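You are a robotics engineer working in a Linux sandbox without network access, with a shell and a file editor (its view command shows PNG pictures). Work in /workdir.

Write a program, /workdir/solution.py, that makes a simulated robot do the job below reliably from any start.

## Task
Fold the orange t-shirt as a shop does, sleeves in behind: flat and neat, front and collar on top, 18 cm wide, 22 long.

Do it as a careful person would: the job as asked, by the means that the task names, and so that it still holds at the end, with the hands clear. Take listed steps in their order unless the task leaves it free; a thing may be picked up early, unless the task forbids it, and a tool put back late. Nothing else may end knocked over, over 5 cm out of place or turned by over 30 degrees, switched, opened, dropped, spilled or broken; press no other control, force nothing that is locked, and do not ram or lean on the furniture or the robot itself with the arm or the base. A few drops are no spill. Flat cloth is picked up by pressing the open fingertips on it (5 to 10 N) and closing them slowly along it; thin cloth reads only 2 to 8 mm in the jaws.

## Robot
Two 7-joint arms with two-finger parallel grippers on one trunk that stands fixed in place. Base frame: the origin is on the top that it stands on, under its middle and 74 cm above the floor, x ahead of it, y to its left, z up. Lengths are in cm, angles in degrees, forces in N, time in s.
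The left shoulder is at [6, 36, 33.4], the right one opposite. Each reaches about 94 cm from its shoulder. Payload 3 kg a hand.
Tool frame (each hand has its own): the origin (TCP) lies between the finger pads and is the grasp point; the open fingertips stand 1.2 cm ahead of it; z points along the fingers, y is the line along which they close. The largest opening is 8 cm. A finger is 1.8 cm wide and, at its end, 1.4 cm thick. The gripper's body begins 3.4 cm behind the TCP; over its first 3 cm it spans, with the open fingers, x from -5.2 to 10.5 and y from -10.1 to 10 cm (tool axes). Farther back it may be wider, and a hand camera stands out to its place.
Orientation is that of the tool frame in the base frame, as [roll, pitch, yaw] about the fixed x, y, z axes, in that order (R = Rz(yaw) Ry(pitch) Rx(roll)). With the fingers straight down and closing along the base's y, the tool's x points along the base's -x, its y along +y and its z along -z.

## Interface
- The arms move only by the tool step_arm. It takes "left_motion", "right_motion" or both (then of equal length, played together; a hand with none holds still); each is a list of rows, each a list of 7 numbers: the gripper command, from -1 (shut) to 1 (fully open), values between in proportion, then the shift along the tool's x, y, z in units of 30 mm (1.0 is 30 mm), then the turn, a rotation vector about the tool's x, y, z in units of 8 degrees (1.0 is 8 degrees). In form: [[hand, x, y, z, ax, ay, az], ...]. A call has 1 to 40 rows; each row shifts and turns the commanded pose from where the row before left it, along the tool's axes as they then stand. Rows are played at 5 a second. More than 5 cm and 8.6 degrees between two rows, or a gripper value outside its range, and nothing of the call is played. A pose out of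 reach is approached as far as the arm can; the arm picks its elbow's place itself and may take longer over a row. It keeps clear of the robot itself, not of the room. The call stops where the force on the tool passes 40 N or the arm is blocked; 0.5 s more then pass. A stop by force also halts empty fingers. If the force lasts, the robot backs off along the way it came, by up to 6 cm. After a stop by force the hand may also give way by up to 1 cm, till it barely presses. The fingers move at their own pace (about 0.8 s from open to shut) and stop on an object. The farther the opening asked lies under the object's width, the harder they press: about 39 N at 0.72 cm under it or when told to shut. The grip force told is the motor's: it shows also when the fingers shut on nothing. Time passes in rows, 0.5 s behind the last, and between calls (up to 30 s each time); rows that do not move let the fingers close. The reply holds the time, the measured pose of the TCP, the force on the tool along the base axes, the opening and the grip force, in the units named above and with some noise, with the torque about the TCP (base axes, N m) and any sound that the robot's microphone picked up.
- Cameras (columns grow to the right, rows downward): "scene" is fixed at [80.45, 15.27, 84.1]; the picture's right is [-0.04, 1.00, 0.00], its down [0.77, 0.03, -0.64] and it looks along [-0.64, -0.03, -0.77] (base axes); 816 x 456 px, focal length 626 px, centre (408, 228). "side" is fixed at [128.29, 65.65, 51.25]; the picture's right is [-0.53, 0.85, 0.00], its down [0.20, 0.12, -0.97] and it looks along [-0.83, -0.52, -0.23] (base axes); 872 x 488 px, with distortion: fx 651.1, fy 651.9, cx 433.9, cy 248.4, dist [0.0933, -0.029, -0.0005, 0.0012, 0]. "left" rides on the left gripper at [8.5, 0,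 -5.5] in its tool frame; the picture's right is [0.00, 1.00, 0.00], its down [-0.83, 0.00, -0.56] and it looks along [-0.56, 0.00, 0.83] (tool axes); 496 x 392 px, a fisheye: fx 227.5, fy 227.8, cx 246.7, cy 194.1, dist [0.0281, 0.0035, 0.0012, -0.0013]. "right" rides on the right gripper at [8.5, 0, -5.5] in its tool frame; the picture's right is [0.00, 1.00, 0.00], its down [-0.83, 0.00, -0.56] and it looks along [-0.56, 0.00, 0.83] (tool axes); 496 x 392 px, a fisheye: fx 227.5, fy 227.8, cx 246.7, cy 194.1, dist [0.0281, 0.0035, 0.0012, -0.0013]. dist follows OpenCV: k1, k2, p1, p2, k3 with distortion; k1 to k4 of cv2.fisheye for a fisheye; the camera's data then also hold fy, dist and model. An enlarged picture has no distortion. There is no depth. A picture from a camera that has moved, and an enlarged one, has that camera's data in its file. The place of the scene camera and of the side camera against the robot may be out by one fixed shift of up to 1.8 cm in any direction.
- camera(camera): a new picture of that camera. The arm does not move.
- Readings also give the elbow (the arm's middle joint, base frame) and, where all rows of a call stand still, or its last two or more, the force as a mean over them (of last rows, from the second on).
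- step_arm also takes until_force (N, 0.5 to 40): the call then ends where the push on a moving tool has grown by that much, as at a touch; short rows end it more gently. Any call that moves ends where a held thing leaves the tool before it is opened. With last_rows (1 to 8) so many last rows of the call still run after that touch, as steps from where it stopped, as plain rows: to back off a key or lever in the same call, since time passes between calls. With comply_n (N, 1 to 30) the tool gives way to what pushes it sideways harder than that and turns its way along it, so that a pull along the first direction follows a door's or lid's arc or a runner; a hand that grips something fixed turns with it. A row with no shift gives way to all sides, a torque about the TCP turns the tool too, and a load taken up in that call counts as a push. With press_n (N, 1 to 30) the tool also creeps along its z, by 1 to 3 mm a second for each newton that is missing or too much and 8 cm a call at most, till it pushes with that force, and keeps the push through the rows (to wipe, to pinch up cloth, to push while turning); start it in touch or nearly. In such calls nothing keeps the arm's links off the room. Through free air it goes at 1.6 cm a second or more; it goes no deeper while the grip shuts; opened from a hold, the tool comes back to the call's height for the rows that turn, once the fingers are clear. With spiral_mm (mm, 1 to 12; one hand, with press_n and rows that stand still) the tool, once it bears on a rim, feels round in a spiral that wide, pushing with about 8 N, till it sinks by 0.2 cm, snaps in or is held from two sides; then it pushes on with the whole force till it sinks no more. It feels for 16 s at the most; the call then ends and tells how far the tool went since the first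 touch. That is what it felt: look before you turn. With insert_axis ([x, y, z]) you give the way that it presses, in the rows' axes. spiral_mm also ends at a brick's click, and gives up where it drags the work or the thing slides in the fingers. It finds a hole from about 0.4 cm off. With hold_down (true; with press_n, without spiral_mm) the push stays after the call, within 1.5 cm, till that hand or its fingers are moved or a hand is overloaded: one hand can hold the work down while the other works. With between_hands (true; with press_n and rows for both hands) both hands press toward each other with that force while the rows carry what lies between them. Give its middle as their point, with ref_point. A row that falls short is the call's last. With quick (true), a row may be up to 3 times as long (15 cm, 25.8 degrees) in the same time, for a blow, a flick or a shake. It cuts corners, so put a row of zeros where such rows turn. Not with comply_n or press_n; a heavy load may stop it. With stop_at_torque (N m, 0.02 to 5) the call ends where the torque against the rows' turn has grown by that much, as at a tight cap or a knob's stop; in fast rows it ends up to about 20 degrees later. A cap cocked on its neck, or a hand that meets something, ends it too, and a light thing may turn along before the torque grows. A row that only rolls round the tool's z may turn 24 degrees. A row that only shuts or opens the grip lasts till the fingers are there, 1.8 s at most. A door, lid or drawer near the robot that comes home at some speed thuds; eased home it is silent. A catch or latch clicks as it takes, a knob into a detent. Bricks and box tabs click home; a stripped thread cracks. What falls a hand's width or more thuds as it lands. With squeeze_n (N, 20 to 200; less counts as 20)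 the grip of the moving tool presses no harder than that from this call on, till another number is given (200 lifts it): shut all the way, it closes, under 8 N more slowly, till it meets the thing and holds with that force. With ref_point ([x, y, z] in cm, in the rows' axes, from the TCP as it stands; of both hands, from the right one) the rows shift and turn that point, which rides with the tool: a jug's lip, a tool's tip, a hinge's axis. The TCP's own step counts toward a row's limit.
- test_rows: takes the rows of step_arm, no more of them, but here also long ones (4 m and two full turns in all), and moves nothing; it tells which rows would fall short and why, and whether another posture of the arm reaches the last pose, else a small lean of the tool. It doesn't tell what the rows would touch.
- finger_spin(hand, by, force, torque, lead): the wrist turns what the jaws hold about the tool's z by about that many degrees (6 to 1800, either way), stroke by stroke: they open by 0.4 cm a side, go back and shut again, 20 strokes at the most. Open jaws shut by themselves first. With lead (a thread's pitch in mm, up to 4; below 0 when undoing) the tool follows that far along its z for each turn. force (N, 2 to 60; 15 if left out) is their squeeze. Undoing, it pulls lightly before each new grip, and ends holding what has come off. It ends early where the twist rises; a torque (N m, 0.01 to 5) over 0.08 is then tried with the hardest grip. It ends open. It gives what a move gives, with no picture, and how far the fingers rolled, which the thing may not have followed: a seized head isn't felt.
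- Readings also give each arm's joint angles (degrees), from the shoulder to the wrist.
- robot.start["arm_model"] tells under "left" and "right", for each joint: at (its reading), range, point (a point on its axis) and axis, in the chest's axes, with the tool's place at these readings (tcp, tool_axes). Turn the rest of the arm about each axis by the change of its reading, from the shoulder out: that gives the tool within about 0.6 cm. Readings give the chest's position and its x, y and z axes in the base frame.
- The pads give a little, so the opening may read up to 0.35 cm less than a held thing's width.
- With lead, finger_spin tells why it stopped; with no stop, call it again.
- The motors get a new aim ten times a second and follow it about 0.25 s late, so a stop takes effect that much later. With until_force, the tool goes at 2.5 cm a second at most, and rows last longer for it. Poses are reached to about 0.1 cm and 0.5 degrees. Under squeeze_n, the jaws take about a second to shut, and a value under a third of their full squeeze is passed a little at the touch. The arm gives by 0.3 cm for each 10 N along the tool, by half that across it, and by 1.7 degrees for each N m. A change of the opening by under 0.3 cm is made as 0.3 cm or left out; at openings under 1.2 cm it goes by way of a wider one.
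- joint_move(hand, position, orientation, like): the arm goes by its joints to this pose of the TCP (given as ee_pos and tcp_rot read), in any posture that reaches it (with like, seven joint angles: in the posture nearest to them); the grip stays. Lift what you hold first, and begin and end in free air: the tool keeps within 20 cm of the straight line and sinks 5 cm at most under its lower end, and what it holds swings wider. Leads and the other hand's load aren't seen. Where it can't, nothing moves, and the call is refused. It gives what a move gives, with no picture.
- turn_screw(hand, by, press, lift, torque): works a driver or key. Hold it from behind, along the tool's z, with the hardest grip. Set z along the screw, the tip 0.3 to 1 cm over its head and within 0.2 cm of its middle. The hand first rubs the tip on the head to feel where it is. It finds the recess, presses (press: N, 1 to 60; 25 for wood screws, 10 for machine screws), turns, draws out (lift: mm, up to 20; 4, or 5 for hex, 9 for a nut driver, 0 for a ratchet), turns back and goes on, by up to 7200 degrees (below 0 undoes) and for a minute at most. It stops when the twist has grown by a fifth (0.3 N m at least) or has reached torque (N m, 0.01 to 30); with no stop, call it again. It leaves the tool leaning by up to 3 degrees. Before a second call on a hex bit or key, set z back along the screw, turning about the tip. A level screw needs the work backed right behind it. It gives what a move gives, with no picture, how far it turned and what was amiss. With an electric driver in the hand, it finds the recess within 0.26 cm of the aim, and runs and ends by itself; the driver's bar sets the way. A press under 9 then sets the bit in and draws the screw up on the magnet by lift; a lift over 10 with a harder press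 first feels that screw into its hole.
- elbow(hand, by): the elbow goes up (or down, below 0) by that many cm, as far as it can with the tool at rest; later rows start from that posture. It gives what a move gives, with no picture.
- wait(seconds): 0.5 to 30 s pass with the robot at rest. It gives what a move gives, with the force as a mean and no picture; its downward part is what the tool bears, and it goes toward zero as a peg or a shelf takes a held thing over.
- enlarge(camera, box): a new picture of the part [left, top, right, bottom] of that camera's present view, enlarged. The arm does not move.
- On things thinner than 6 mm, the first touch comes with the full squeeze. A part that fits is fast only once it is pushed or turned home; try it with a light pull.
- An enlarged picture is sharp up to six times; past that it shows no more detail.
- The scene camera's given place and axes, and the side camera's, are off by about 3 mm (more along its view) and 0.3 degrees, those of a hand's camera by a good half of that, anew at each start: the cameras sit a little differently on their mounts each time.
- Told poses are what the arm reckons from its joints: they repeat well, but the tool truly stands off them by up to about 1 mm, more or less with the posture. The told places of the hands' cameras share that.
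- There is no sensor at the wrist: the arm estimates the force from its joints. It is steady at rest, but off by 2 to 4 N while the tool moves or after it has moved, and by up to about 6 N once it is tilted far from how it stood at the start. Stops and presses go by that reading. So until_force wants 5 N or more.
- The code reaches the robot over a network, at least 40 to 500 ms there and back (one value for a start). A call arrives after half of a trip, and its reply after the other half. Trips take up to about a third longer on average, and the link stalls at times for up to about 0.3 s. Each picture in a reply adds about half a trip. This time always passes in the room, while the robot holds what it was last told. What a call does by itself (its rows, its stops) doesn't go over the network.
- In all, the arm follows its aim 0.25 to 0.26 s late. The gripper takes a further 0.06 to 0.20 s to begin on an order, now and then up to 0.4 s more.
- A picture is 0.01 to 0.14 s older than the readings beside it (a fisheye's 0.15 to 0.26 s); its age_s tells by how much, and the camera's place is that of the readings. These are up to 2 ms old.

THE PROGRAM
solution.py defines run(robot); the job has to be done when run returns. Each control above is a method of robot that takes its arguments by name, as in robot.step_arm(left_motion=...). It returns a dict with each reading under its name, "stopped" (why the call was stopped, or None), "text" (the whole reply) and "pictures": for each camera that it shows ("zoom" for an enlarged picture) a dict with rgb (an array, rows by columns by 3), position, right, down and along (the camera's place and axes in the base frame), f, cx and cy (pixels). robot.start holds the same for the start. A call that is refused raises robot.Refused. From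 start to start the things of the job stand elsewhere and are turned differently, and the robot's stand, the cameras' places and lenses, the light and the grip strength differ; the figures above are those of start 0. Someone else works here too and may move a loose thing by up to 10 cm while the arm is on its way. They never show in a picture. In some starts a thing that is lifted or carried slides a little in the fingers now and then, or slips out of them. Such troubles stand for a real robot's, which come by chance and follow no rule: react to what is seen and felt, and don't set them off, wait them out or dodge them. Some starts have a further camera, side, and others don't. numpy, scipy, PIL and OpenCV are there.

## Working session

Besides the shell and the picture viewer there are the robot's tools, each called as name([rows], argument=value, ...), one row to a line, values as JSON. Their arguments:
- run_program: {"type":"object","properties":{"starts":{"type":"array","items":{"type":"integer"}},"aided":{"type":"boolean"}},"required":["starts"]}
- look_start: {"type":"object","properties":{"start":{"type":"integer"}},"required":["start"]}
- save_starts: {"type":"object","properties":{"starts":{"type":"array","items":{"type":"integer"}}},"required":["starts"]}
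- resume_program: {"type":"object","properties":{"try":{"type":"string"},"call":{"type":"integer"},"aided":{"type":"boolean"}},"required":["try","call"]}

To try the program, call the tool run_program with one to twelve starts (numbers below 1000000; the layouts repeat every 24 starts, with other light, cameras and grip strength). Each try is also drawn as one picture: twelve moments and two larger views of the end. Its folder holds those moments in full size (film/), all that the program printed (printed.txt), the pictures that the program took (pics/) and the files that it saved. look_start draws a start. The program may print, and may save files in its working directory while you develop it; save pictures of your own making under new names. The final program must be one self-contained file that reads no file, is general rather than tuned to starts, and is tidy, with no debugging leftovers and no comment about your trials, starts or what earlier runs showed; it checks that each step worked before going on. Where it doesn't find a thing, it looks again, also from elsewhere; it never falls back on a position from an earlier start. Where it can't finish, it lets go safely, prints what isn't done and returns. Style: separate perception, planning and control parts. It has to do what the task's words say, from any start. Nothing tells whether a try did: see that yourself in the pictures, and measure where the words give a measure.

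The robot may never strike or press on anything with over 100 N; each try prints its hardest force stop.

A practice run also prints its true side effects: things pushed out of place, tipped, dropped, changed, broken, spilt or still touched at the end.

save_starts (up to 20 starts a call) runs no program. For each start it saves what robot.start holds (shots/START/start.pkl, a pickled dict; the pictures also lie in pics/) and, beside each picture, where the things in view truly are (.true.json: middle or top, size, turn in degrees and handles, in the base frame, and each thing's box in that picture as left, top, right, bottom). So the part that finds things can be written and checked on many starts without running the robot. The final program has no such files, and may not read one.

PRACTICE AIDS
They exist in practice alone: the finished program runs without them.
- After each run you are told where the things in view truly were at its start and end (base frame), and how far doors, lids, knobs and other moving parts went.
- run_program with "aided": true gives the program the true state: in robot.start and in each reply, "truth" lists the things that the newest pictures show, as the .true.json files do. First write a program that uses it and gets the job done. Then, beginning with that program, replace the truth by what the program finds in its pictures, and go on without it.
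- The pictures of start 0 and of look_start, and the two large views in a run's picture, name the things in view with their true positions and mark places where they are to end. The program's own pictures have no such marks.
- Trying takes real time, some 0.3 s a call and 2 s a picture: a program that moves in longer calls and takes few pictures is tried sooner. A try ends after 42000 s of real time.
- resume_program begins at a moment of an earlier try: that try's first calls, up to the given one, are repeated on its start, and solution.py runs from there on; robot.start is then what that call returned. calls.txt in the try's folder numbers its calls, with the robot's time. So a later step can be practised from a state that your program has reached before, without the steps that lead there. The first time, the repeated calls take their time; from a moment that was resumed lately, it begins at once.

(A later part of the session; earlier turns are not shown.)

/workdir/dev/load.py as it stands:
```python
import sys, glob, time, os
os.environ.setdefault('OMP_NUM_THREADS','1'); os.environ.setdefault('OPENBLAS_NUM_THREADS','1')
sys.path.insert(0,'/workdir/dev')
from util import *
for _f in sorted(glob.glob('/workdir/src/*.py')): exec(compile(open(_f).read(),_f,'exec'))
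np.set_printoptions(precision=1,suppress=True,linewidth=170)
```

```bash
cd /workdir; cat src/i_control.py
```

```text
LOOK = {s: np.array([33.0, 15 * SIGN[s], 35.0, -90 * SIGN[s], 0.0, 0.0]) for s in SIDES}
RISE = np.r_[UP, 0, 0, 0]
SHUT, EMPTY = 0.0, 0.1
FINGER_WIDTH = 1.8
ARM_GIVE = 0.02
ON_TABLE = -0.08
RANK_COST = 25.0
MOST_CHOICES = 16
RELAXED = 0.97


@dataclass
class Reach:
    """Which hands take which pinches, and how they get there."""
    sides: tuple
    pinches: list
    route: list
    motion: Motion


class Hands:
    """Moves both hands and checks from the readings that they did as told."""

    def __init__(self, robot):
        self.robot = robot
        chest = np.array(robot.start["chest position"])
        self.arms = {s: Arm(s, robot.start["arm_model"][s], chest) for s in SIDES}
        self.planner = MotionPlanner(self.arms)
        self.opening = {s: WIDE_OPEN for s in SIDES}
        self.states = {s: LOOK[s] / 2 for s in SIDES}
        self.holding = ()
        self._read(robot.start)

    def _read(self, reply):
        self.reply = reply
        self.joints = {s: np.radians(reply[s + "_joint angles"]) for s in SIDES}
        for s in SIDES:
            rot = Rot.from_euler("xyz", reply[s + "_tcp_rot"], degrees=True).as_matrix()
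            self.states[s] = np.r_[reply[s + "_ee_pos"] + TIP_AHEAD * rot[:, 2], angles_of(rot, self.states[s][3])]

    def _step(self, paths, **options):
        """One call that takes the hands through the given states, a row for each."""
        motions = {}
        for s, path in paths.items():
            pos, rot = tool_pose(np.vstack([self.states[s], path]))
            moves = np.stack([np.diff(pos, axis=0) / 3, np.degrees(turn_between(rot[:-1], rot[1:])) / 8], 1)
            grip = np.full(len(path), self.opening[s] / 4 - 1)
            motions[s + "_motion"] = np.column_stack([grip, (moves @ rot[:-1]).reshape(-1, 6)]).tolist()
        try:
            reply = self.robot.step_arm(**motions, **options)
        except self.robot.Refused as refusal:
            raise Trouble(f"a move was refused: {refusal}") from refusal
        aims = {**self.states, **{s: np.array(path[-1]) for s, path in paths.items()}}
        self.states = {s: (self.states[s] + aims[s]) / 2 for s in SIDES}
        self._read(reply)
        if reply["stopped"]:
            return reply["stopped"]
        if any(norm(self.states[s][:3] - aims[s][:3]) > 1.5 for s in SIDES):
            return "an arm fell short of its goal"
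        self.states = aims
        return None

    def _stay(self, sides, rows=1, **options):
        return self._step({s: np.tile(self.states[s], (rows, 1)) for s in sides}, **options)

    def _play(self, states, pace=4.5):
        """Pass through the states at `pace` cm a row."""
        corners = np.array([np.vstack([self.states[s], states[s]]) for s in states])
        pos, _ = tool_pose(corners)
        turns = norm(np.diff(corners[..., 3:], axis=1))
        spans = np.maximum(norm(np.diff(pos, axis=1)) / pace, turns / 7.2).max(0)
        rows = np.concatenate([np.linspace(corners[:, i], corners[:, i + 1], int(np.ceil(n + 1e-6)) + 1)[1:]
                               for i, n in enumerate(spans)])
        for part in np.array_split(rows, -(-len(rows) // 40)):
            stopped = self._step(dict(zip(states, np.swapaxes(part, 0, 1))))
            if stopped:
                raise Trouble(stopped)

    def _plan(self, keys, rounds=12):
        """Plan for the hands that have keys; a hand without any gets out of the way."""
        count = len(next(iter(keys.values())))
        aside = {s: [Key(np.array([40, 33 * SIGN[s], 40]), LOOK[s][3], slack=(10, 0, 0))] * count for s in SIDES}
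        return self.planner.plan(self.joints, self.states, {**aside, **keys}, rounds)

    def tips(self):
        return np.array([self.states[s][:3] for s in self.holding])

    def _views(self, sides):
        return [View(self.robot.camera(camera=s)["pictures"][s]) for s in sides]

    def close_up(self, views, points):
        """An enlarged picture of these points of the table, by the hand whose view shows them better."""
        def worth(side):
            view, raised = views[SIDES.index(side)], np.column_stack([points, np.zeros(len(points))])
            return 40 * (view.project(raised)[1] & ~view.behind_gripper(raised)).mean() - norm(raised - view.pos).mean()

        side = max(SIDES, key=worth)
        whole = views[SIDES.index(side)]
        try:
            return View(self.robot.enlarge(camera=side, box=whole.box(points, 5.0))["pictures"]["zoom"], whole)
        except self.robot.Refused:
            return whole

    def look(self, shift=(0, 0)):
        """Take the empty hands above the table and return what their cameras see."""
        if any(norm(self.states[s] - LOOK[s]) > 2 for s in SIDES):
            self.opening = {s: WIDE_OPEN for s in SIDES}
            halfway = {s: (self.states[s] + LOOK[s]) / 2 for s in SIDES}
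            motion = self._plan({s: [Key(h[:3] + [3, 0, 3], h[3], h[4:], (8, 40, 25)),
                                     Key(LOOK[s][:3], LOOK[s][3], slack=(0, 0, 0))] for s, h in halfway.items()})
            raised = {s: [np.r_[at(state, max(state[2], 18)), state[3:]]] for s, state in self.states.items()}
            with contextlib.suppress(Trouble):
                self._play(motion.states if motion.breach < 1.5 else raised)
            self._settle_postures()
        if any(shift):
            self._play({s: [LOOK[s] + np.r_[shift, 0, 0, 0, 0]] for s in SIDES})
        return self._views(SIDES)

    def _settle_postures(self):
        """Take an arm to its looking pose by its joints, if it is not there with its elbow on top."""
        for s in SIDES + SIDES[:1]:
            if abs(self.joints[s][2]) > np.radians(10) or norm(self.states[s][:3] - LOOK[s][:3]) > 2:
                pos, rot = tool_pose(LOOK[s])
                q = np.radians([[40, -25, 0, 135, 0, 65, -50]])
                for _ in range(30):
                    q = self.arms[s].follow(q * (np.arange(7) != 2), pos[None], rot[None])
                euler = Rot.from_matrix(rot).as_euler("xyz", degrees=True)
                with contextlib.suppress(self.robot.Refused):
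                    self._read(self.robot.joint_move(hand=s, position=pos.tolist(), orientation=euler.tolist(),
                                                     like=np.degrees(q[0]).tolist()))
                    self.states[s][3] = LOOK[s][3] + wrap(self.states[s][3] - LOOK[s][3])

    @staticmethod
    def _carry_keys(headings, tips, vias):
        """Keys for hands that hold cloth at `tips`; two hands turn with the line between them."""
        lines = np.unwrap([bearing(t[0] - t[-1]) for t in [tips] + [v.tips for v in vias]], period=360)
        return {s: [Key(v.tips[i], headings[s] + line - lines[0], np.broadcast_to(v.lean, (2, 2))[i], (0, v.twist, 20))
                    for v, line in zip(vias, lines[1:])] for i, s in enumerate(headings)}

    def _approach(self, side, pinch, state):
        tip, heading, now = state[:3], state[3], self.states[side]
        return [Key((tip + now[:3]) / 2 + 4 * UP, (heading + now[3]) / 2, slack=(8, 60, 30), guess=state[4:] / 2),
                Key(tip, heading, pinch.lean, (0, 5, 20), level=True, back=8, guess=state[4:]),
                Key(tip, tied=True, back=1.3)]

    def _stances(self, side, spot):
        """The pinches of a spot with the states in which one hand can take them, their costs and the arm's spheres."""
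        pinches, states = [], []
        for pinch, flip, lean in itertools.product(spot, (0, 180), range(-52, 53, 13)):
            middle = bearing(pinch.point - self.arms[side].base) - 45 * SIGN[side]
            heading = middle + wrap(bearing(pinch.closing) + 90 + flip - middle)
            pinches.append(pinch)
            states.append(np.r_[pinch.point, CLOTH_LEVEL, heading, lean * toward(heading)])
        pinches, states = np.array(pinches), np.array(states)
        breaches, balls = self.planner.sweep(side, self.joints[side], np.linspace(self.states[side], states, 12)[1:])
        costs = [p.cost + 4 * (norm(state[4:] - p.lean) / 20) ** 2 for p, state in zip(pinches, states)]
        free = breaches[-1].max(1) < 1
        return pinches[free], states[free], (costs + 25 * (breaches[-1] ** 2).sum(1))[free], balls[-1, free]

    def _choices(self, sides, spots):
        """The cheapest ways for these hands to stand on their spots together, no two of them with like headings."""
        pinches, states, costs, balls = zip(*map(self._stances, sides, spots))
        total = sum(np.ix_(*costs))
        if len(sides) == 2 and total.size:
            breaches = self.planner.mutual(balls[0][:, None], balls[1][None])
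            total = np.where(breaches.max(-1) < 1.3, total + 25 * (breaches ** 2).sum(-1), np.inf)
        for _ in range(MOST_CHOICES):
            if not np.isfinite(total).any():
                return
            picks = np.unravel_index(np.argmin(total), total.shape)
            taken = [p[i] for p, i in zip(pinches, picks)]
            yield total[picks], sides, taken, [self._approach(s, p, st[i]) for s, p, st, i in zip(sides, taken, states, picks)]
            total[np.ix_(*(np.abs(st[:, 3] - st[i, 3]) < 12 for st, i in zip(states, picks)))] = np.inf

    def reach(self, spots, routes):
        """The best safe way to pinch the spots, one hand for each, and carry them along a route; or None.

        `routes` gives the routes, best first, for the pinches in the order left hand, right hand.
        """
        if len(spots) == 1:
            shares = [((s,), spots) for s in SIDES]
        else:
            shares = [(SIDES, (a, b)) for a, b in (spots, spots[::-1])
                      if norm(a[0].point - b[0].point) > 9 and unit(a[0].point - b[0].point)[1] > -0.6]
        choices = sorted((choice for share in shares for choice in self._choices(*share)), key=lambda choice: choice[0])
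        found = []
        for estimate, sides, pinches, keys in choices:
            for rank, route in enumerate(routes(pinches)):
                if len(found) > 3 or any(cost < estimate + RANK_COST * rank for cost, _ in found):
                    break
                onward = self._carry_keys({s: k[1].heading for s, k in zip(sides, keys)}, [p.point for p in pinches], route)
                for s, k in zip(sides, keys):
                    for key in onward[s][:3]:
                        if norm(key.tip - k[1].tip) < 9:
                            key.guess = k[1].guess
                motion = self._plan({s: k + onward[s] for s, k in zip(sides, keys)})
                if motion.safe:
                    cost = motion.cost + RANK_COST * rank + sum(p.cost for p in pinches)
                    found.append((cost, Reach(sides, pinches, route, motion)))
        return min(found, key=lambda way: way[0])[1] if found else None

    def hover(self, reach):
        """Take the open fingers above their spots and return what their cameras see there."""
        self.opening.update({s: p.opening for s, p in zip(reach.sides, reach.pinches)})
        self._play({s: states[:2] for s, states in reach.motion.states.items()})
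        return self._views(reach.sides)

    def press(self, reach):
        """Lower the fingertips step by step till they bear on the cloth or the table."""
        self.holding = reach.sides
        states = np.array([reach.motion.states[s][2] for s in self.holding])
        lean = np.radians(norm(states[:, 4:]))
        to_lowest_edge = unit(states[:, 4:]) * (FINGER_WIDTH / 2 * np.cos(lean) * np.minimum(lean / 0.2, 1))[:, None]
        states[:, :2] = [p.point for p in reach.pinches] - to_lowest_edge
        floor = FINGER_WIDTH / 2 * np.sin(lean) + [0.05 if p.thickness else ON_TABLE for p in reach.pinches]
        states[:, 2] = floor + [p.thickness for p in reach.pinches]
        idle = self._pushes()
        self._touch({s: [reach.motion.states[s][2] + p.thickness * RISE, *(state + np.outer([0.45, 0.2, 0], RISE))]
                     for s, p, state in zip(self.holding, reach.pinches, states)})
        for _ in range(6):
            pushes = self._pushes() - idle
            change = np.select([pushes < 4.0, pushes < 6.5, pushes > 15], [-0.45, -0.12, (pushes - 10) * ARM_GIVE])
            heights = np.maximum(states[:, 2] + change, floor)
            if np.abs(heights - states[:, 2]).max() < 0.05:
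                return
            states[:, 2] = heights
            self._touch({s: [state] for s, state in zip(self.holding, states)})

    def _touch(self, states):
        """Go down through the states; a stop by force just short of the last one is the touch that was sought."""
        try:
            self._play(states, pace=2.4)
        except Trouble:
            if any(norm(self.states[s][:3] - path[-1][:3]) > 0.8 for s, path in states.items()):
                raise

    def close(self):
        """Close the fingers along the cloth and lift it a little; close higher where it pushes back too hard."""
        self.opening.update({s: SHUT for s in self.holding})
        for rise in (0.0, 0.25, 0.25):
            if not self._step({s: self.states[s] + np.outer([rise, rise, 0.9], RISE) for s in self.holding}):
                return self._check_hold()
        raise Trouble("the fingers do not close")

    def _pushes(self):
        return np.array([self.reply[s + "_wrist_force"][2] for s in self.holding])

    def _check_hold(self):
        if any(self.reply[s + "_grip_width"] < EMPTY for s in self.holding):
            raise Lost("there is no cloth between the fingers")

    def way(self, routes):
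        """The first route along which the hands can safely take what they hold, with its motion."""
        tried = []
        for route in routes:
            motion = self._plan(self._carry_keys({s: self.states[s][3] for s in self.holding}, self.tips(), route))
            tried.append((route, motion))
            if motion.safe:
                break
        route, motion = min(tried, key=lambda way: way[1].breach)
        if motion.breach > 1.4:
            raise Trouble("there is no safe way on")
        return route, motion

    def carry(self, motion, part=slice(None), pace=4.5):
        self._play({s: states[part] for s, states in motion.states.items()}, pace)
        self._check_hold()

    def raise_elbows(self):
        for s in SIDES:
            if abs(np.sin(self.joints[s][1]) * np.sin(self.joints[s][2])) > 0.2:
                with contextlib.suppress(self.robot.Refused):
                    self._read(self.robot.elbow(hand=s, by=10))

    def stretch(self, limit, pace):
        """Draw the hands apart. Returns the width at which the cloth is just taut, or None if that is past the limit."""
        left, right = self.tips()
        room = max((limit - norm(left - right)) / 2, 0.1)
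        steps = np.linspace(0, room, min(int(room / pace) + 2, 41))[1:, None]
        apart = steps * np.r_[unit(left - right), 0, 0, 0]
        taut = self._step({s: self.states[s] + SIGN[s] * apart for s in SIDES}, until_force=5)
        self._check_hold()
        return RELAXED * float(norm(np.subtract(*self.tips()))) if taut else None

    def rest(self, rows):
        self._stay(self.holding, rows)

    def release(self, opening, away=(0.0, 0.0), rise=0.0):
        """Let go and draw the fingers out of the cloth."""
        sides, self.holding = self.holding, ()
        self.opening.update({s: opening for s in sides})
        self._stay(sides)
        keys = {s: [Key(self.states[s][:3] + at(away, rise), tied=True),
                    Key(self.states[s][:3] + at(away, rise + 3), self.states[s][3], self.states[s][4:], (1.5, 10, 15), back=4)]
                for s in sides}
        motion = self._plan(keys, rounds=5)
        if motion.breach > 1.4:
            motion = self._plan({s: [Key(self.states[s][:3], tied=True, back=6)] for s in sides}, rounds=3)
        with contextlib.suppress(Trouble):
            self._play(motion.states, pace=3.5)

    def put_down(self, edge):
        """After a failed step: lower whatever is held onto the middle of the table, and let go."""
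        if self.holding and self.tips()[:, 2].max() > 20:
            self.holding = tuple(s for s in self.holding if self.reply[s + "_grip_width"] >= EMPTY)
            if self.holding:
                tips, middle = self.tips(), np.array([min(edge - 17, 30), 0, 6])
                lowered = [tips - tips.mean(0) + middle]
                lowered += [pair(middle, twist, min(norm(tips[0] - tips[-1]), 25))[:len(tips)] for twist in (0, 45, -45)]
                lowered.sort(key=lambda low: low[:, 0].max() > edge - 9)
                with contextlib.suppress(Trouble):
                    self.carry(self.way([[Via(low + 25 * UP), Via(low)] for low in lowered])[1])
        if self.holding:
            self.release(4.0)
```

```bash
cd /workdir; cat src/j_job.py; cat dev/x7.py; cat dev/logged.py; cat dev/v20.py | cut -c1-300
```

```text
MOST_STEPS, STEPS_FOR_A_TRY = 22, 9
LAY_PACE, FOLD_PACE = 2.2, 2.4
FOLD_OPEN, FOLD_AWAY, FOLD_UP = 3.5, 2.0, 2.0
FLAT_GAPS = np.array([6.3, 2.6, 2.0])
STRIP_TOLERANCE, TOLERANCE = 4.0, 2.0


class Job:
    """Spreads the shirt out face up, folds its sides and its hem half in behind, and looks after each step."""

    def __init__(self, robot):
        self.hands = Hands(robot)
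        self.views, self.scene, self.edge = None, None, FARTHEST
        self.up, self.doubted, self.last_held = np.zeros(2), np.zeros(2), np.zeros((1, 2))
        self.steps = self.misses = 0
        self.hem_folded, self.leeway = False, 1.0

    def look(self, level=CLOTH_LEVEL):
        for shift in ((0, 0), (0, 0), (4, 14), (4, -14)):
            with contextlib.suppress(Trouble):
                self.views = self.hands.look(shift)
                self.scene = Scene(self.views, level, self.edge)
                self.edge = self.scene.edge
                return
        raise GiveUp("the shirt is not to be seen on the table")

    def step(self, spots, routes, carry=None):
        """Pinch the spots, carry them and let go. Returns the route, False if it failed, None if there is no way."""
        def onto_table(pinches):
            return [route for route in routes(pinches) if route[-1].tips[:, 0].max() < self.edge - 0.5]

        reach = self.hands.reach(spots, onto_table) if all(spots) else None
        if not reach:
            return None
        self.steps += 1
        if self.steps > MOST_STEPS:
            raise GiveUp("it took too many steps")
        try:
            self._check_unmoved(self.hands.hover(reach), reach.pinches)
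            self.hands.press(reach)
            self.hands.close()
            route = (carry or self._fold_under)(reach)
        except Trouble as trouble:
            print(f"step {self.steps} failed: {trouble}")
            self.misses += isinstance(trouble, Lost)
            self.hands.put_down(self.edge)
            return False
        self.misses = 0
        return route

    def _check_unmoved(self, views, pinches):
        """Compare close views with the scene, unless a second look from above has already settled that doubt."""
        if norm(self.scene.centre - self.doubted) > 0.5 and not all(map(self.scene.agrees, views, (p.point for p in pinches))):
            self.doubted = self.scene.centre
            raise Trouble("the shirt seems to have been moved")

    def _fold_under(self, reach):
        self.hands.carry(reach.motion, slice(3, None), pace=FOLD_PACE)
        self.hands.release(FOLD_OPEN, FOLD_AWAY * last_way(reach.route), FOLD_UP)
        return reach.route

    def _lay(self, routes):
        self.hands.raise_elbows()
        route, motion = self.hands.way(routes)
        self.hands.carry(motion, pace=LAY_PACE)
        self.hands.release(3.5, 2.5 * last_way(route))
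        return route

    def _lay_by_hem(self, corners, reach):
        self.up = np.zeros(2)
        self.hands.carry(reach.motion, slice(3, 6))
        full = span(reach.pinches) + HEM_WIDTH + 0.5 - min(norm(np.subtract(*corners.points)), HEM_WIDTH)
        width = self.hands.stretch(full, 0.25) or full
        self.hem_folded = width < full - 2.5
        routes = [route for route, _ in lays_along_y(corners, reach.pinches, width, self.edge)]
        routes.sort(key=lambda route: norm(route[0].tips - self.hands.tips()).sum())
        return self._lay(routes[:3] + lays_along_x(width, self.edge)[1:])

    def _spread(self, corners, reach):
        self.up, self.hem_folded = np.zeros(2), False
        self.hands.carry(reach.motion, slice(3, 6))
        width = self.hands.stretch(WIDEST, 0.4) or WIDEST
        routes = [route for route, _ in lays_along_y(corners, reach.pinches, width, self.edge) if width < WIDEST_ALONG_Y]
        return self._lay(routes + lays_along_x(width, self.edge))

    def hang_by(self, corners):
        def by_hem(pinches):
            return [hoist(pinches, route[0].tips.mean(0), twist) + route
                    for route, twist in lays_along_y(corners, pinches, max(span(pinches), 23), self.edge)]

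        def by_tips(pinches):
            raised = hoist(pinches, HOLD, 0) + [Via(pair(HOLD, 0, span(pinches)))]
            if span(pinches) > WIDEST_ALONG_Y:
                return [raised + lays_along_x(span(pinches), self.edge)[2]]
            return [raised + route for route, _ in lays_along_y(corners, pinches, max(span(pinches), 25), self.edge)]

        routes, carry = (by_hem, self._lay_by_hem) if corners.of_hem else (by_tips, self._spread)
        return self.step(corners.spots, routes, lambda reach: carry(corners, reach))

    def draw_out(self):
        """With no two corners in reach, draw the heap out by one."""
        for tip in self.scene.outline[self.scene.tips()]:
            if self.step([heap_spot(self.scene, tip, self.misses)], lambda pinches: trails(pinches[0], self.edge)) is not None:
                self.up = np.zeros(2)
                return
        raise GiveUp("no corner of the shirt is within reach")

    def hang_once(self):
        """Hang the shirt by two corners and lay it down again. Returns its pose if it then lies spread out."""
        self.scene.read_stitches([self.hands.close_up(self.views, part) for part in self.scene.quarters()])
        tries = map(self.hang_by, corner_choices(self.scene, self.up, self.hem_folded, self.last_held, self.misses))
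        route = next((route for route in tries if route is not None), None)
        if route is None:
            self.draw_out()
        self.look()
        if not route:
            return None
        shirt = find_shirt(self.scene, -last_way(route))
        spread = shirt.misfit < 2.2 and shirt.gaps(self.scene)[0] < 9 and abs(shirt.up[0]) < 0.4
        self.up = 0.8 * shirt.up if spread or self.hem_folded else 0.4 * last_way(route)
        self.last_held = route[-1].tips[:, :2]
        return shirt if spread and not self.hem_folded else None

    def _lies_flat(self, shirt):
        gaps = shirt.gaps(self.scene)
        return self.scene.face_up and shirt.misfit < 1.1 * self.leeway and (gaps < self.leeway * FLAT_GAPS).all()

    def spread_out(self):
        """Lay the shirt flat on its back; with each fair lay that falls short, a little less will do."""
        self.leeway = 1.0
        while True:
            shirt = self.hang_once()
            flat = shirt and self._lies_flat(shirt)
            self.leeway += 0.15 * bool(shirt)
            if flat:
                return shirt

    def fold_sides(self, shirt):
        """Fold both sides and their sleeves in behind. Returns the bounds of the strip."""
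        while self._lies_flat(shirt):
            route = self.step(*sides_under(self.scene, shirt, self.misses))
            if route is None:
                raise Trouble("a side of the shirt is out of reach")
            self.look(level=1.0 if route else CLOTH_LEVEL)
            if route:
                return find_bounds(self.scene, [0, shirt.up[1]])
            shirt = find_shirt(self.scene, shirt.up)
        raise Trouble("the shirt no longer lies flat")

    def fold_in_half(self, strip):
        """Fold the hem half in behind. Returns the bounds of the packet."""
        while abs(strip.width - WIDTH) < STRIP_TOLERANCE and strip.length > 34 and strip.filled > 0.75:
            route = self.step(*hem_under(self.scene, strip.up, self.misses))
            if route is None:
                raise Trouble("the middle of the shirt is out of reach")
            self.look(level=1.2)
            strip = find_bounds(self.scene, strip.up)
            if route:
                return strip
        raise Trouble(f"with its sides folded the shirt is {strip}")

    def fold(self):
        strip = self.fold_sides(self.spread_out())
        self.up, self.hem_folded = 0.8 * strip.up, True
        return self.fold_in_half(strip)

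    def is_neat(self, packet):
        off = max(abs(packet.width - WIDTH), abs(packet.length - LENGTH))
        return self.scene.face_up and off < TOLERANCE and packet.filled > 0.8

    def finish(self):
        """Fold the shirt, and do it again while the result is not neat and there are steps to spare."""
        self.look()
        while True:
            try:
                packet = self.fold()
            except Trouble as trouble:
                print(f"Starting over: {trouble}.")
                continue
            if self.is_neat(packet):
                return packet
            if self.steps > MOST_STEPS - STEPS_FOR_A_TRY:
                raise GiveUp(f"it is {packet}, and not neat")
            print(f"Starting over: the shirt is {packet}, and not neat.")


def run(robot):
    try:
        print(f"The shirt is folded, front on top, {Job(robot).finish()}.")
    except GiveUp as reason:
        print(f"The shirt is not folded as asked: {reason}.")

class DevHands(Hands):
    def reach(self, spots, routes):
        t = time.time(); r = Hands.reach(self, spots, routes)
        log('reach', [s[0].point for s in spots], f'{time.time()-t:.0f}s', r and (r.sides, round(r.motion.cost), round(float(r.motion.breach), 2), [(p.point, round(bearing(p.closing)), round(p.cost), round(float(p.opening), 1)) for p in r.pinches], [r.motion.states[s][[1, -1]].ravel() for s in r.sides]))
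        return r
    def stretch(self, limit, pace):
        w = Hands.stretch(self, limit, pace); log('NOTE width', w, 'limit', limit)
        if JOB.steps > 1: self.robot.camera(camera='scene')
        return w
    def close(self):
        if SQUEEZE:
            step = self._step; self._step = lambda p: step(p, squeeze_n=SQUEEZE)
            try: Hands.close(self)
            finally: del self._step
        else: Hands.close(self)
class DevJob(Job):
    def look(self, level=CLOTH_LEVEL):
        Job.look(self, level); sc = self.scene
        self.hands.robot.enlarge(camera='left', box=[106, 0, 386, 280]); log('LOOK', self.hands.robot.n, 'area', sc.area, 'edge', sc.edge, 'star', sc.print.sum() / 16)
    def step(self, spots, routes, carry=None):
        self.kind = 'hang' if carry else 'fold'; log('STEP', self.kind, self.steps + 1)
        return Job.step(self, spots, routes, carry)
    def hang_by(self, corners):
        log('NOTE corners', corners.points.ravel(), corners.inward if corners.of_hem else None, corners.turn_over); return Job.hang_by(self, corners)
    def hang_once(self):
        if time.time() - T0 > LAST_HANG: raise Guard()
        sh = Job.hang_once(self); log('NOTE laid', sh, sh and sh.gaps(self.scene)); return sh
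    def report(self, name, b):
        log('NOTE final', name, np.array([b.width, b.length]), round(100 * b.filled), 'star', round(self.scene.print.sum() / 16), (self.hands.robot.truth or {}).get('top_z'))
        self.hands.close_up(self.views, self.scene.outline); return b
    def fold_sides(self, shirt): return self.report('strip', Job.fold_sides(self, shirt))
    def fold_in_half(self, strip): return self.report('packet', Job.fold_in_half(self, strip))
def run(robot):
    global JOB, print
    k = min(VAR, key=lambda k: norm(np.subtract(k, robot.start['left_ee_pos'][:2]))); globals().update(BASE); globals().update(VAR[k]); log('VARIANT', VAR[k])
    print = lambda *a: log('TROUBLE', *a)
    try:
        JOB = job = DevJob(Logged(robot, LIMIT)); job.hands.__class__ = DevHands
        log('NOTE done', job.finish())
    except Guard: log('GUARD')
    except Exception: log(traceback.format_exc())


import time, json, traceback
T0 = time.time()
np.set_printoptions(precision=1, suppress=True, linewidth=200)
def log(*a):
    with open('log.txt', 'a') as f: f.write(' '.join(map(str, a)) + '\n')
class Guard(BaseException): pass
class Logged:
    def __init__(self, robot, limit):
        self.r, self.start, self.Refused, self.limit, self.n = robot, robot.start, robot.Refused, limit, 0
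        self.truth = None
    def __getattr__(self, name):
        def call(**kw):
            t = time.time()
            if t - T0 > self.limit: raise Guard()
            out = getattr(self.r, name)(**kw); self.n += 1
            self.truth = ([x for x in out.get('truth', []) if 'shirt' in x['name']] + [self.truth])[0]
            opts = {k: (len(v) if k.endswith('motion') else v) for k, v in kw.items() if k not in ('like', 'position', 'orientation')}
            log(f"  #{self.n} {name} {opts} t={out.get('clock')} real={time.time()-t:.0f} T={time.time()-T0:.0f} stop={out.get('stopped')}")
            for s in ('left', 'right'):
                if s + '_motion' in kw or kw.get('hand') == s:
                    log(f"      {s[0]} p={out[s+'_ee_pos']} F={out[s+'_wrist_force']} w={out[s+'_grip_width']} q={np.round(out[s+'_joint angles']).astype(int).tolist()}")
            if 'press_n' in kw and self.n < 25: log('      text', out['text'][:400].replace('\n', ' | '))
            if name == 'camera' and kw['camera'] == 'right': log('TRUTH', self.n, json.dumps(self.truth))
            return out
        return call
LAYOUT_X = [52.58,52.87,54.61,50.75,49.51,59.2,53.34,55.14,50.96,55.7,58.53,43.11,53.6,56.77,48.34,46.42,47.0,54.75,47.51,53.88,47.93,51.52,36.03,48.7]
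LAYOUT_R = [53.56,43.28,49.44,68.23,66.09,68.26,48.2,44.55,55.2,56.25,48.04,48.31,52.6,55.38,59.44,54.04,51.48,58.08,61.04,56.4,57.45,64.87,48.0,50.73]
def layout(robot):
    return int(np.argmin(np.abs(np.array(LAYOUT_X) - robot.start['left_ee_pos'][0]) + np.abs(np.array(LAYOUT_R) - robot.start['right_ee_pos'][0])))

VAR = {(53.9, 40.72): {'HEM_ASTRIDE': 1, 'ON_TABLE': 0.06, 'MIDDLE_INSET': 2.7, 'HEM_CLEAR': -1.2, 'MIDDLE_STRETCH': 0.2, 'FOLD_PACE': 3.4, 'RIDGE_STRETCH': 0.2, 'FOLD_AWAY': 1.0, 'SQUEEZE': 0}, (57.9, 14.0): {'HEM_ASTRIDE': 1, 'ON_TABLE': -0.08, 'MIDDLE_INSET': 3.4, 'HEM_CLEAR': -1.2, 'MIDDLE_STRET
BASE = {'TOLERANCE': 0.7}
LIMIT, LAST_HANG = 5700, 4300
```

View /workdir/runs/021_start117/film.png

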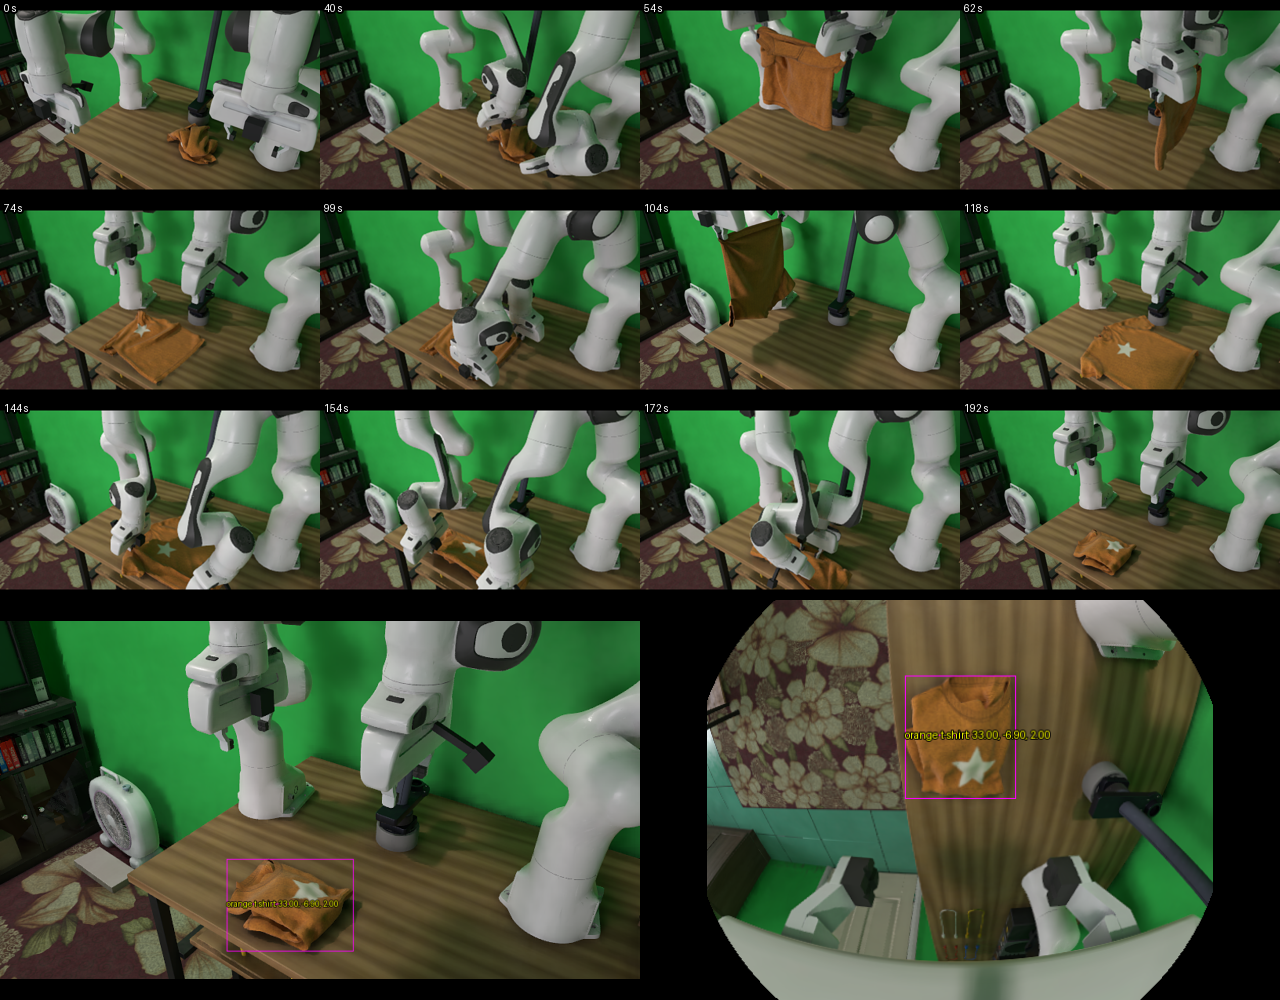

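```bash
cd /workdir; python3 dev/story.py '021_*' | cut -c1-220 | head -120; nproc; free -g | head -2; uptime
```

```text
== 021_start100  {'HEM_ASTRIDE': 1, 'ON_TABLE': 0.0, 'MIDDLE_INSET': 3.4, 'HEM_CLEAR': -3, 'MIDDLE_STRETCH': -1, 'FOLD_PACE': 2.4, 'RIDGE_STRETCH': 1.0, 'FOLD_AWAY': 1.0, 'SQUEEZE': 35} tips
 #8 T17 hang 1 l0.28 r0.62 w=24.1/50.0 HEM
 #29 T2808 hang 2 l0.24 r0.34 w=24.3/28.9 tips
 #50 T4033 hang 3 l0.42 r0.22 w=31.5/50.0 ->1.4 [6.3 3.6 0.4] !GUARD T 5004
== 021_start102  {'HEM_ASTRIDE': 1, 'ON_TABLE': 0.0, 'MIDDLE_INSET': 2.7, 'HEM_CLEAR': -3, 'MIDDLE_STRETCH': -1, 'FOLD_PACE': 3.4, 'RIDGE_STRETCH': 0.2, 'FOLD_AWAY': 3.0, 'SQUEEZE': 35} tips
 #8 T22 hang 1 l0.24 r0.84 w=21.9/50.0 tips
 #32 T3636 hang 2 l0.54 r0.45 w=25.5/50.0 !GUARD T 5074
== 021_start103  {'HEM_ASTRIDE': 1, 'ON_TABLE': -0.0, 'MIDDLE_INSET': 2.7, 'HEM_CLEAR': -3, 'MIDDLE_STRETCH': 0.2, 'FOLD_PACE': 2.4, 'RIDGE_STRETCH': 1.0, 'FOLD_AWAY': 3.0, 'SQUEEZE': 0} tips
 #8 T21 hang 1 l1.07 r0.39 w=31.2/50.0 !an arm fell short of its goal tips
 #29 T2011 hang 2 l0.45 r0.43 w=37.2/50.0 !GUARD T 4790
== 021_start106  {'HEM_ASTRIDE': 0, 'ON_TABLE': -0.0, 'MIDDLE_INSET': 2.7, 'HEM_CLEAR': -1.2, 'MIDDLE_STRETCH': -1, 'FOLD_PACE': 3.4, 'RIDGE_STRETCH': 1.0, 'FOLD_AWAY': 1.0, 'SQUEEZE': 0} tips
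 #8 T20 hang 1 l0.4 r0.42 w=29.8/50.0 HEM
 #28 T2626 hang 2 l0.24 r0.2 !stopped in row 13 right hand: the held thing left the tool;  tips
 #46 T4093 hang 3 l0.95 r0.46 w=37.8/50.0 !GUARD T 5027
== 021_start108  {'HEM_ASTRIDE': 0, 'ON_TABLE': -0.0, 'MIDDLE_INSET': 3.4, 'HEM_CLEAR': -3, 'MIDDLE_STRETCH': 0.2, 'FOLD_PACE': 3.4, 'RIDGE_STRETCH': 0.2, 'FOLD_AWAY': 3.0, 'SQUEEZE': 0} tips
 #9 T26 hang 1 l0.51 r0.76 w=28.9/50.0 HEM
 #29 T3868 hang 2 NOWAY tips
 #29 T3868 hang 2 l0.22 r0.38 w=None/50.0 !GUARD T 4877
== 021_start110  {'HEM_ASTRIDE': 0, 'ON_TABLE': 0.0, 'MIDDLE_INSET': 2.7, 'HEM_CLEAR': -1.2, 'MIDDLE_STRETCH': 0.2, 'FOLD_PACE': 2.4, 'RIDGE_STRETCH': 1.0, 'FOLD_AWAY': 3.0, 'SQUEEZE': 0} tips
 #8 T19 hang 1 l0.39 r0.82 w=21.2/50.0 tips
 #31 T3736 hang 2 l0.44 r0.32 w=25.5/50.0 !GUARD T 5099
== 021_start113  {'HEM_ASTRIDE': 1, 'ON_TABLE': -0.0, 'MIDDLE_INSET': 3.4, 'HEM_CLEAR': -1.2, 'MIDDLE_STRETCH': -1, 'FOLD_PACE': 3.4, 'RIDGE_STRETCH': 1.0, 'FOLD_AWAY': 3.0, 'SQUEEZE': 0} tips
 #8 T23 hang 1 l0.62 w=26.1/50.0 tips
 #31 T3542 hang 2 l0.62 r0.62 w=39.1/50.0 !GUARD T 4967
== 021_start114  {'HEM_ASTRIDE': 0, 'ON_TABLE': 0.0, 'MIDDLE_INSET': 3.4, 'HEM_CLEAR': -3, 'MIDDLE_STRETCH': 0.2, 'FOLD_PACE': 3.4, 'RIDGE_STRETCH': 1.0, 'FOLD_AWAY': 1.0, 'SQUEEZE': 0} tips
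 #9 T24 hang 1 l0.22 r0.3 w=32.0/50.0 ->2.0 [8.2 1.4 4.9] HEM
 #28 T2701 hang 2 l0.32 r0.29 w=20.8/29.2 tips
 #49 T4088 hang 3 l0.27 r0.45 w=26.3/50.0 !GUARD T 5095
== 021_start117  {'HEM_ASTRIDE': 0, 'ON_TABLE': -0.0, 'MIDDLE_INSET': 2.7, 'HEM_CLEAR': -3, 'MIDDLE_STRETCH': -1, 'FOLD_PACE': 2.4, 'RIDGE_STRETCH': 0.2, 'FOLD_AWAY': 1.0, 'SQUEEZE': 0} tips
 #8 T22 hang 1 l0.39 r0.85 w=29.0/50.0 HEM
 #28 T3483 hang 2 l0.28 r0.35 w=None/29.9 ->0.5 [3.4 0.4 1.8]
 #46 T4731 fold 3 l0.23 r0.35 !final strip [18.1 42.2] 82 star 40 3.4
 #63 T5266 fold 4 l0.53 r0.64 !GUARD T 5710
== 021_start96  {'HEM_ASTRIDE': 1, 'ON_TABLE': 0.0, 'MIDDLE_INSET': 2.7, 'HEM_CLEAR': -1.2, 'MIDDLE_STRETCH': 0.2, 'FOLD_PACE': 3.4, 'RIDGE_STRETCH': 0.2, 'FOLD_AWAY': 1.0, 'SQUEEZE': 0} tips
 #10 T31 hang 1 l0.43 r0.4 w=30.9/50.0 tips
 #31 T3459 hang 2 l0.37 r0.4 w=40.5/50.0 !GUARD T 4738
== 021_start97  {'HEM_ASTRIDE': 1, 'ON_TABLE': -0.0, 'MIDDLE_INSET': 3.4, 'HEM_CLEAR': -1.2, 'MIDDLE_STRETCH': 0.2, 'FOLD_PACE': 2.4, 'RIDGE_STRETCH': 0.2, 'FOLD_AWAY': 1.0, 'SQUEEZE': 35} tips
 #8 T17 hang 1 l0.42 r0.28 w=28.8/50.0 HEM
 #30 T2455 hang 2 l0.34 r0.17 w=None/27.5 ->0.6 [3.8 1.2 1. ]
 #48 T4026 fold 3 l0.31 r0.31 !final strip [18.7 42.2] 86 star 36 2.5
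 #64 T4767 fold 4 NOWAY !Starting over: the middle of the shirt is out of reach. !GUARD T 4767
== 021_start99  {'HEM_ASTRIDE': 0, 'ON_TABLE': 0.0, 'MIDDLE_INSET': 3.4, 'HEM_CLEAR': -1.2, 'MIDDLE_STRETCH': -1, 'FOLD_PACE': 2.4, 'RIDGE_STRETCH': 0.2, 'FOLD_AWAY': 3.0, 'SQUEEZE': 0} tips
 #8 T19 hang 1 l0.4 r0.9 w=21.4/50.0 tips
 #32 T3688 hang 2 l0.47 r0.25 w=30.4/50.0 !GUARD T 5047
2
               total        used        free      shared  buff/cache   available
Mem:               3           0           3           0           0           3
 14:11:48 up 1 day,  1:15,  0 users,  load average: 0.00, 0.01, 0.00
```

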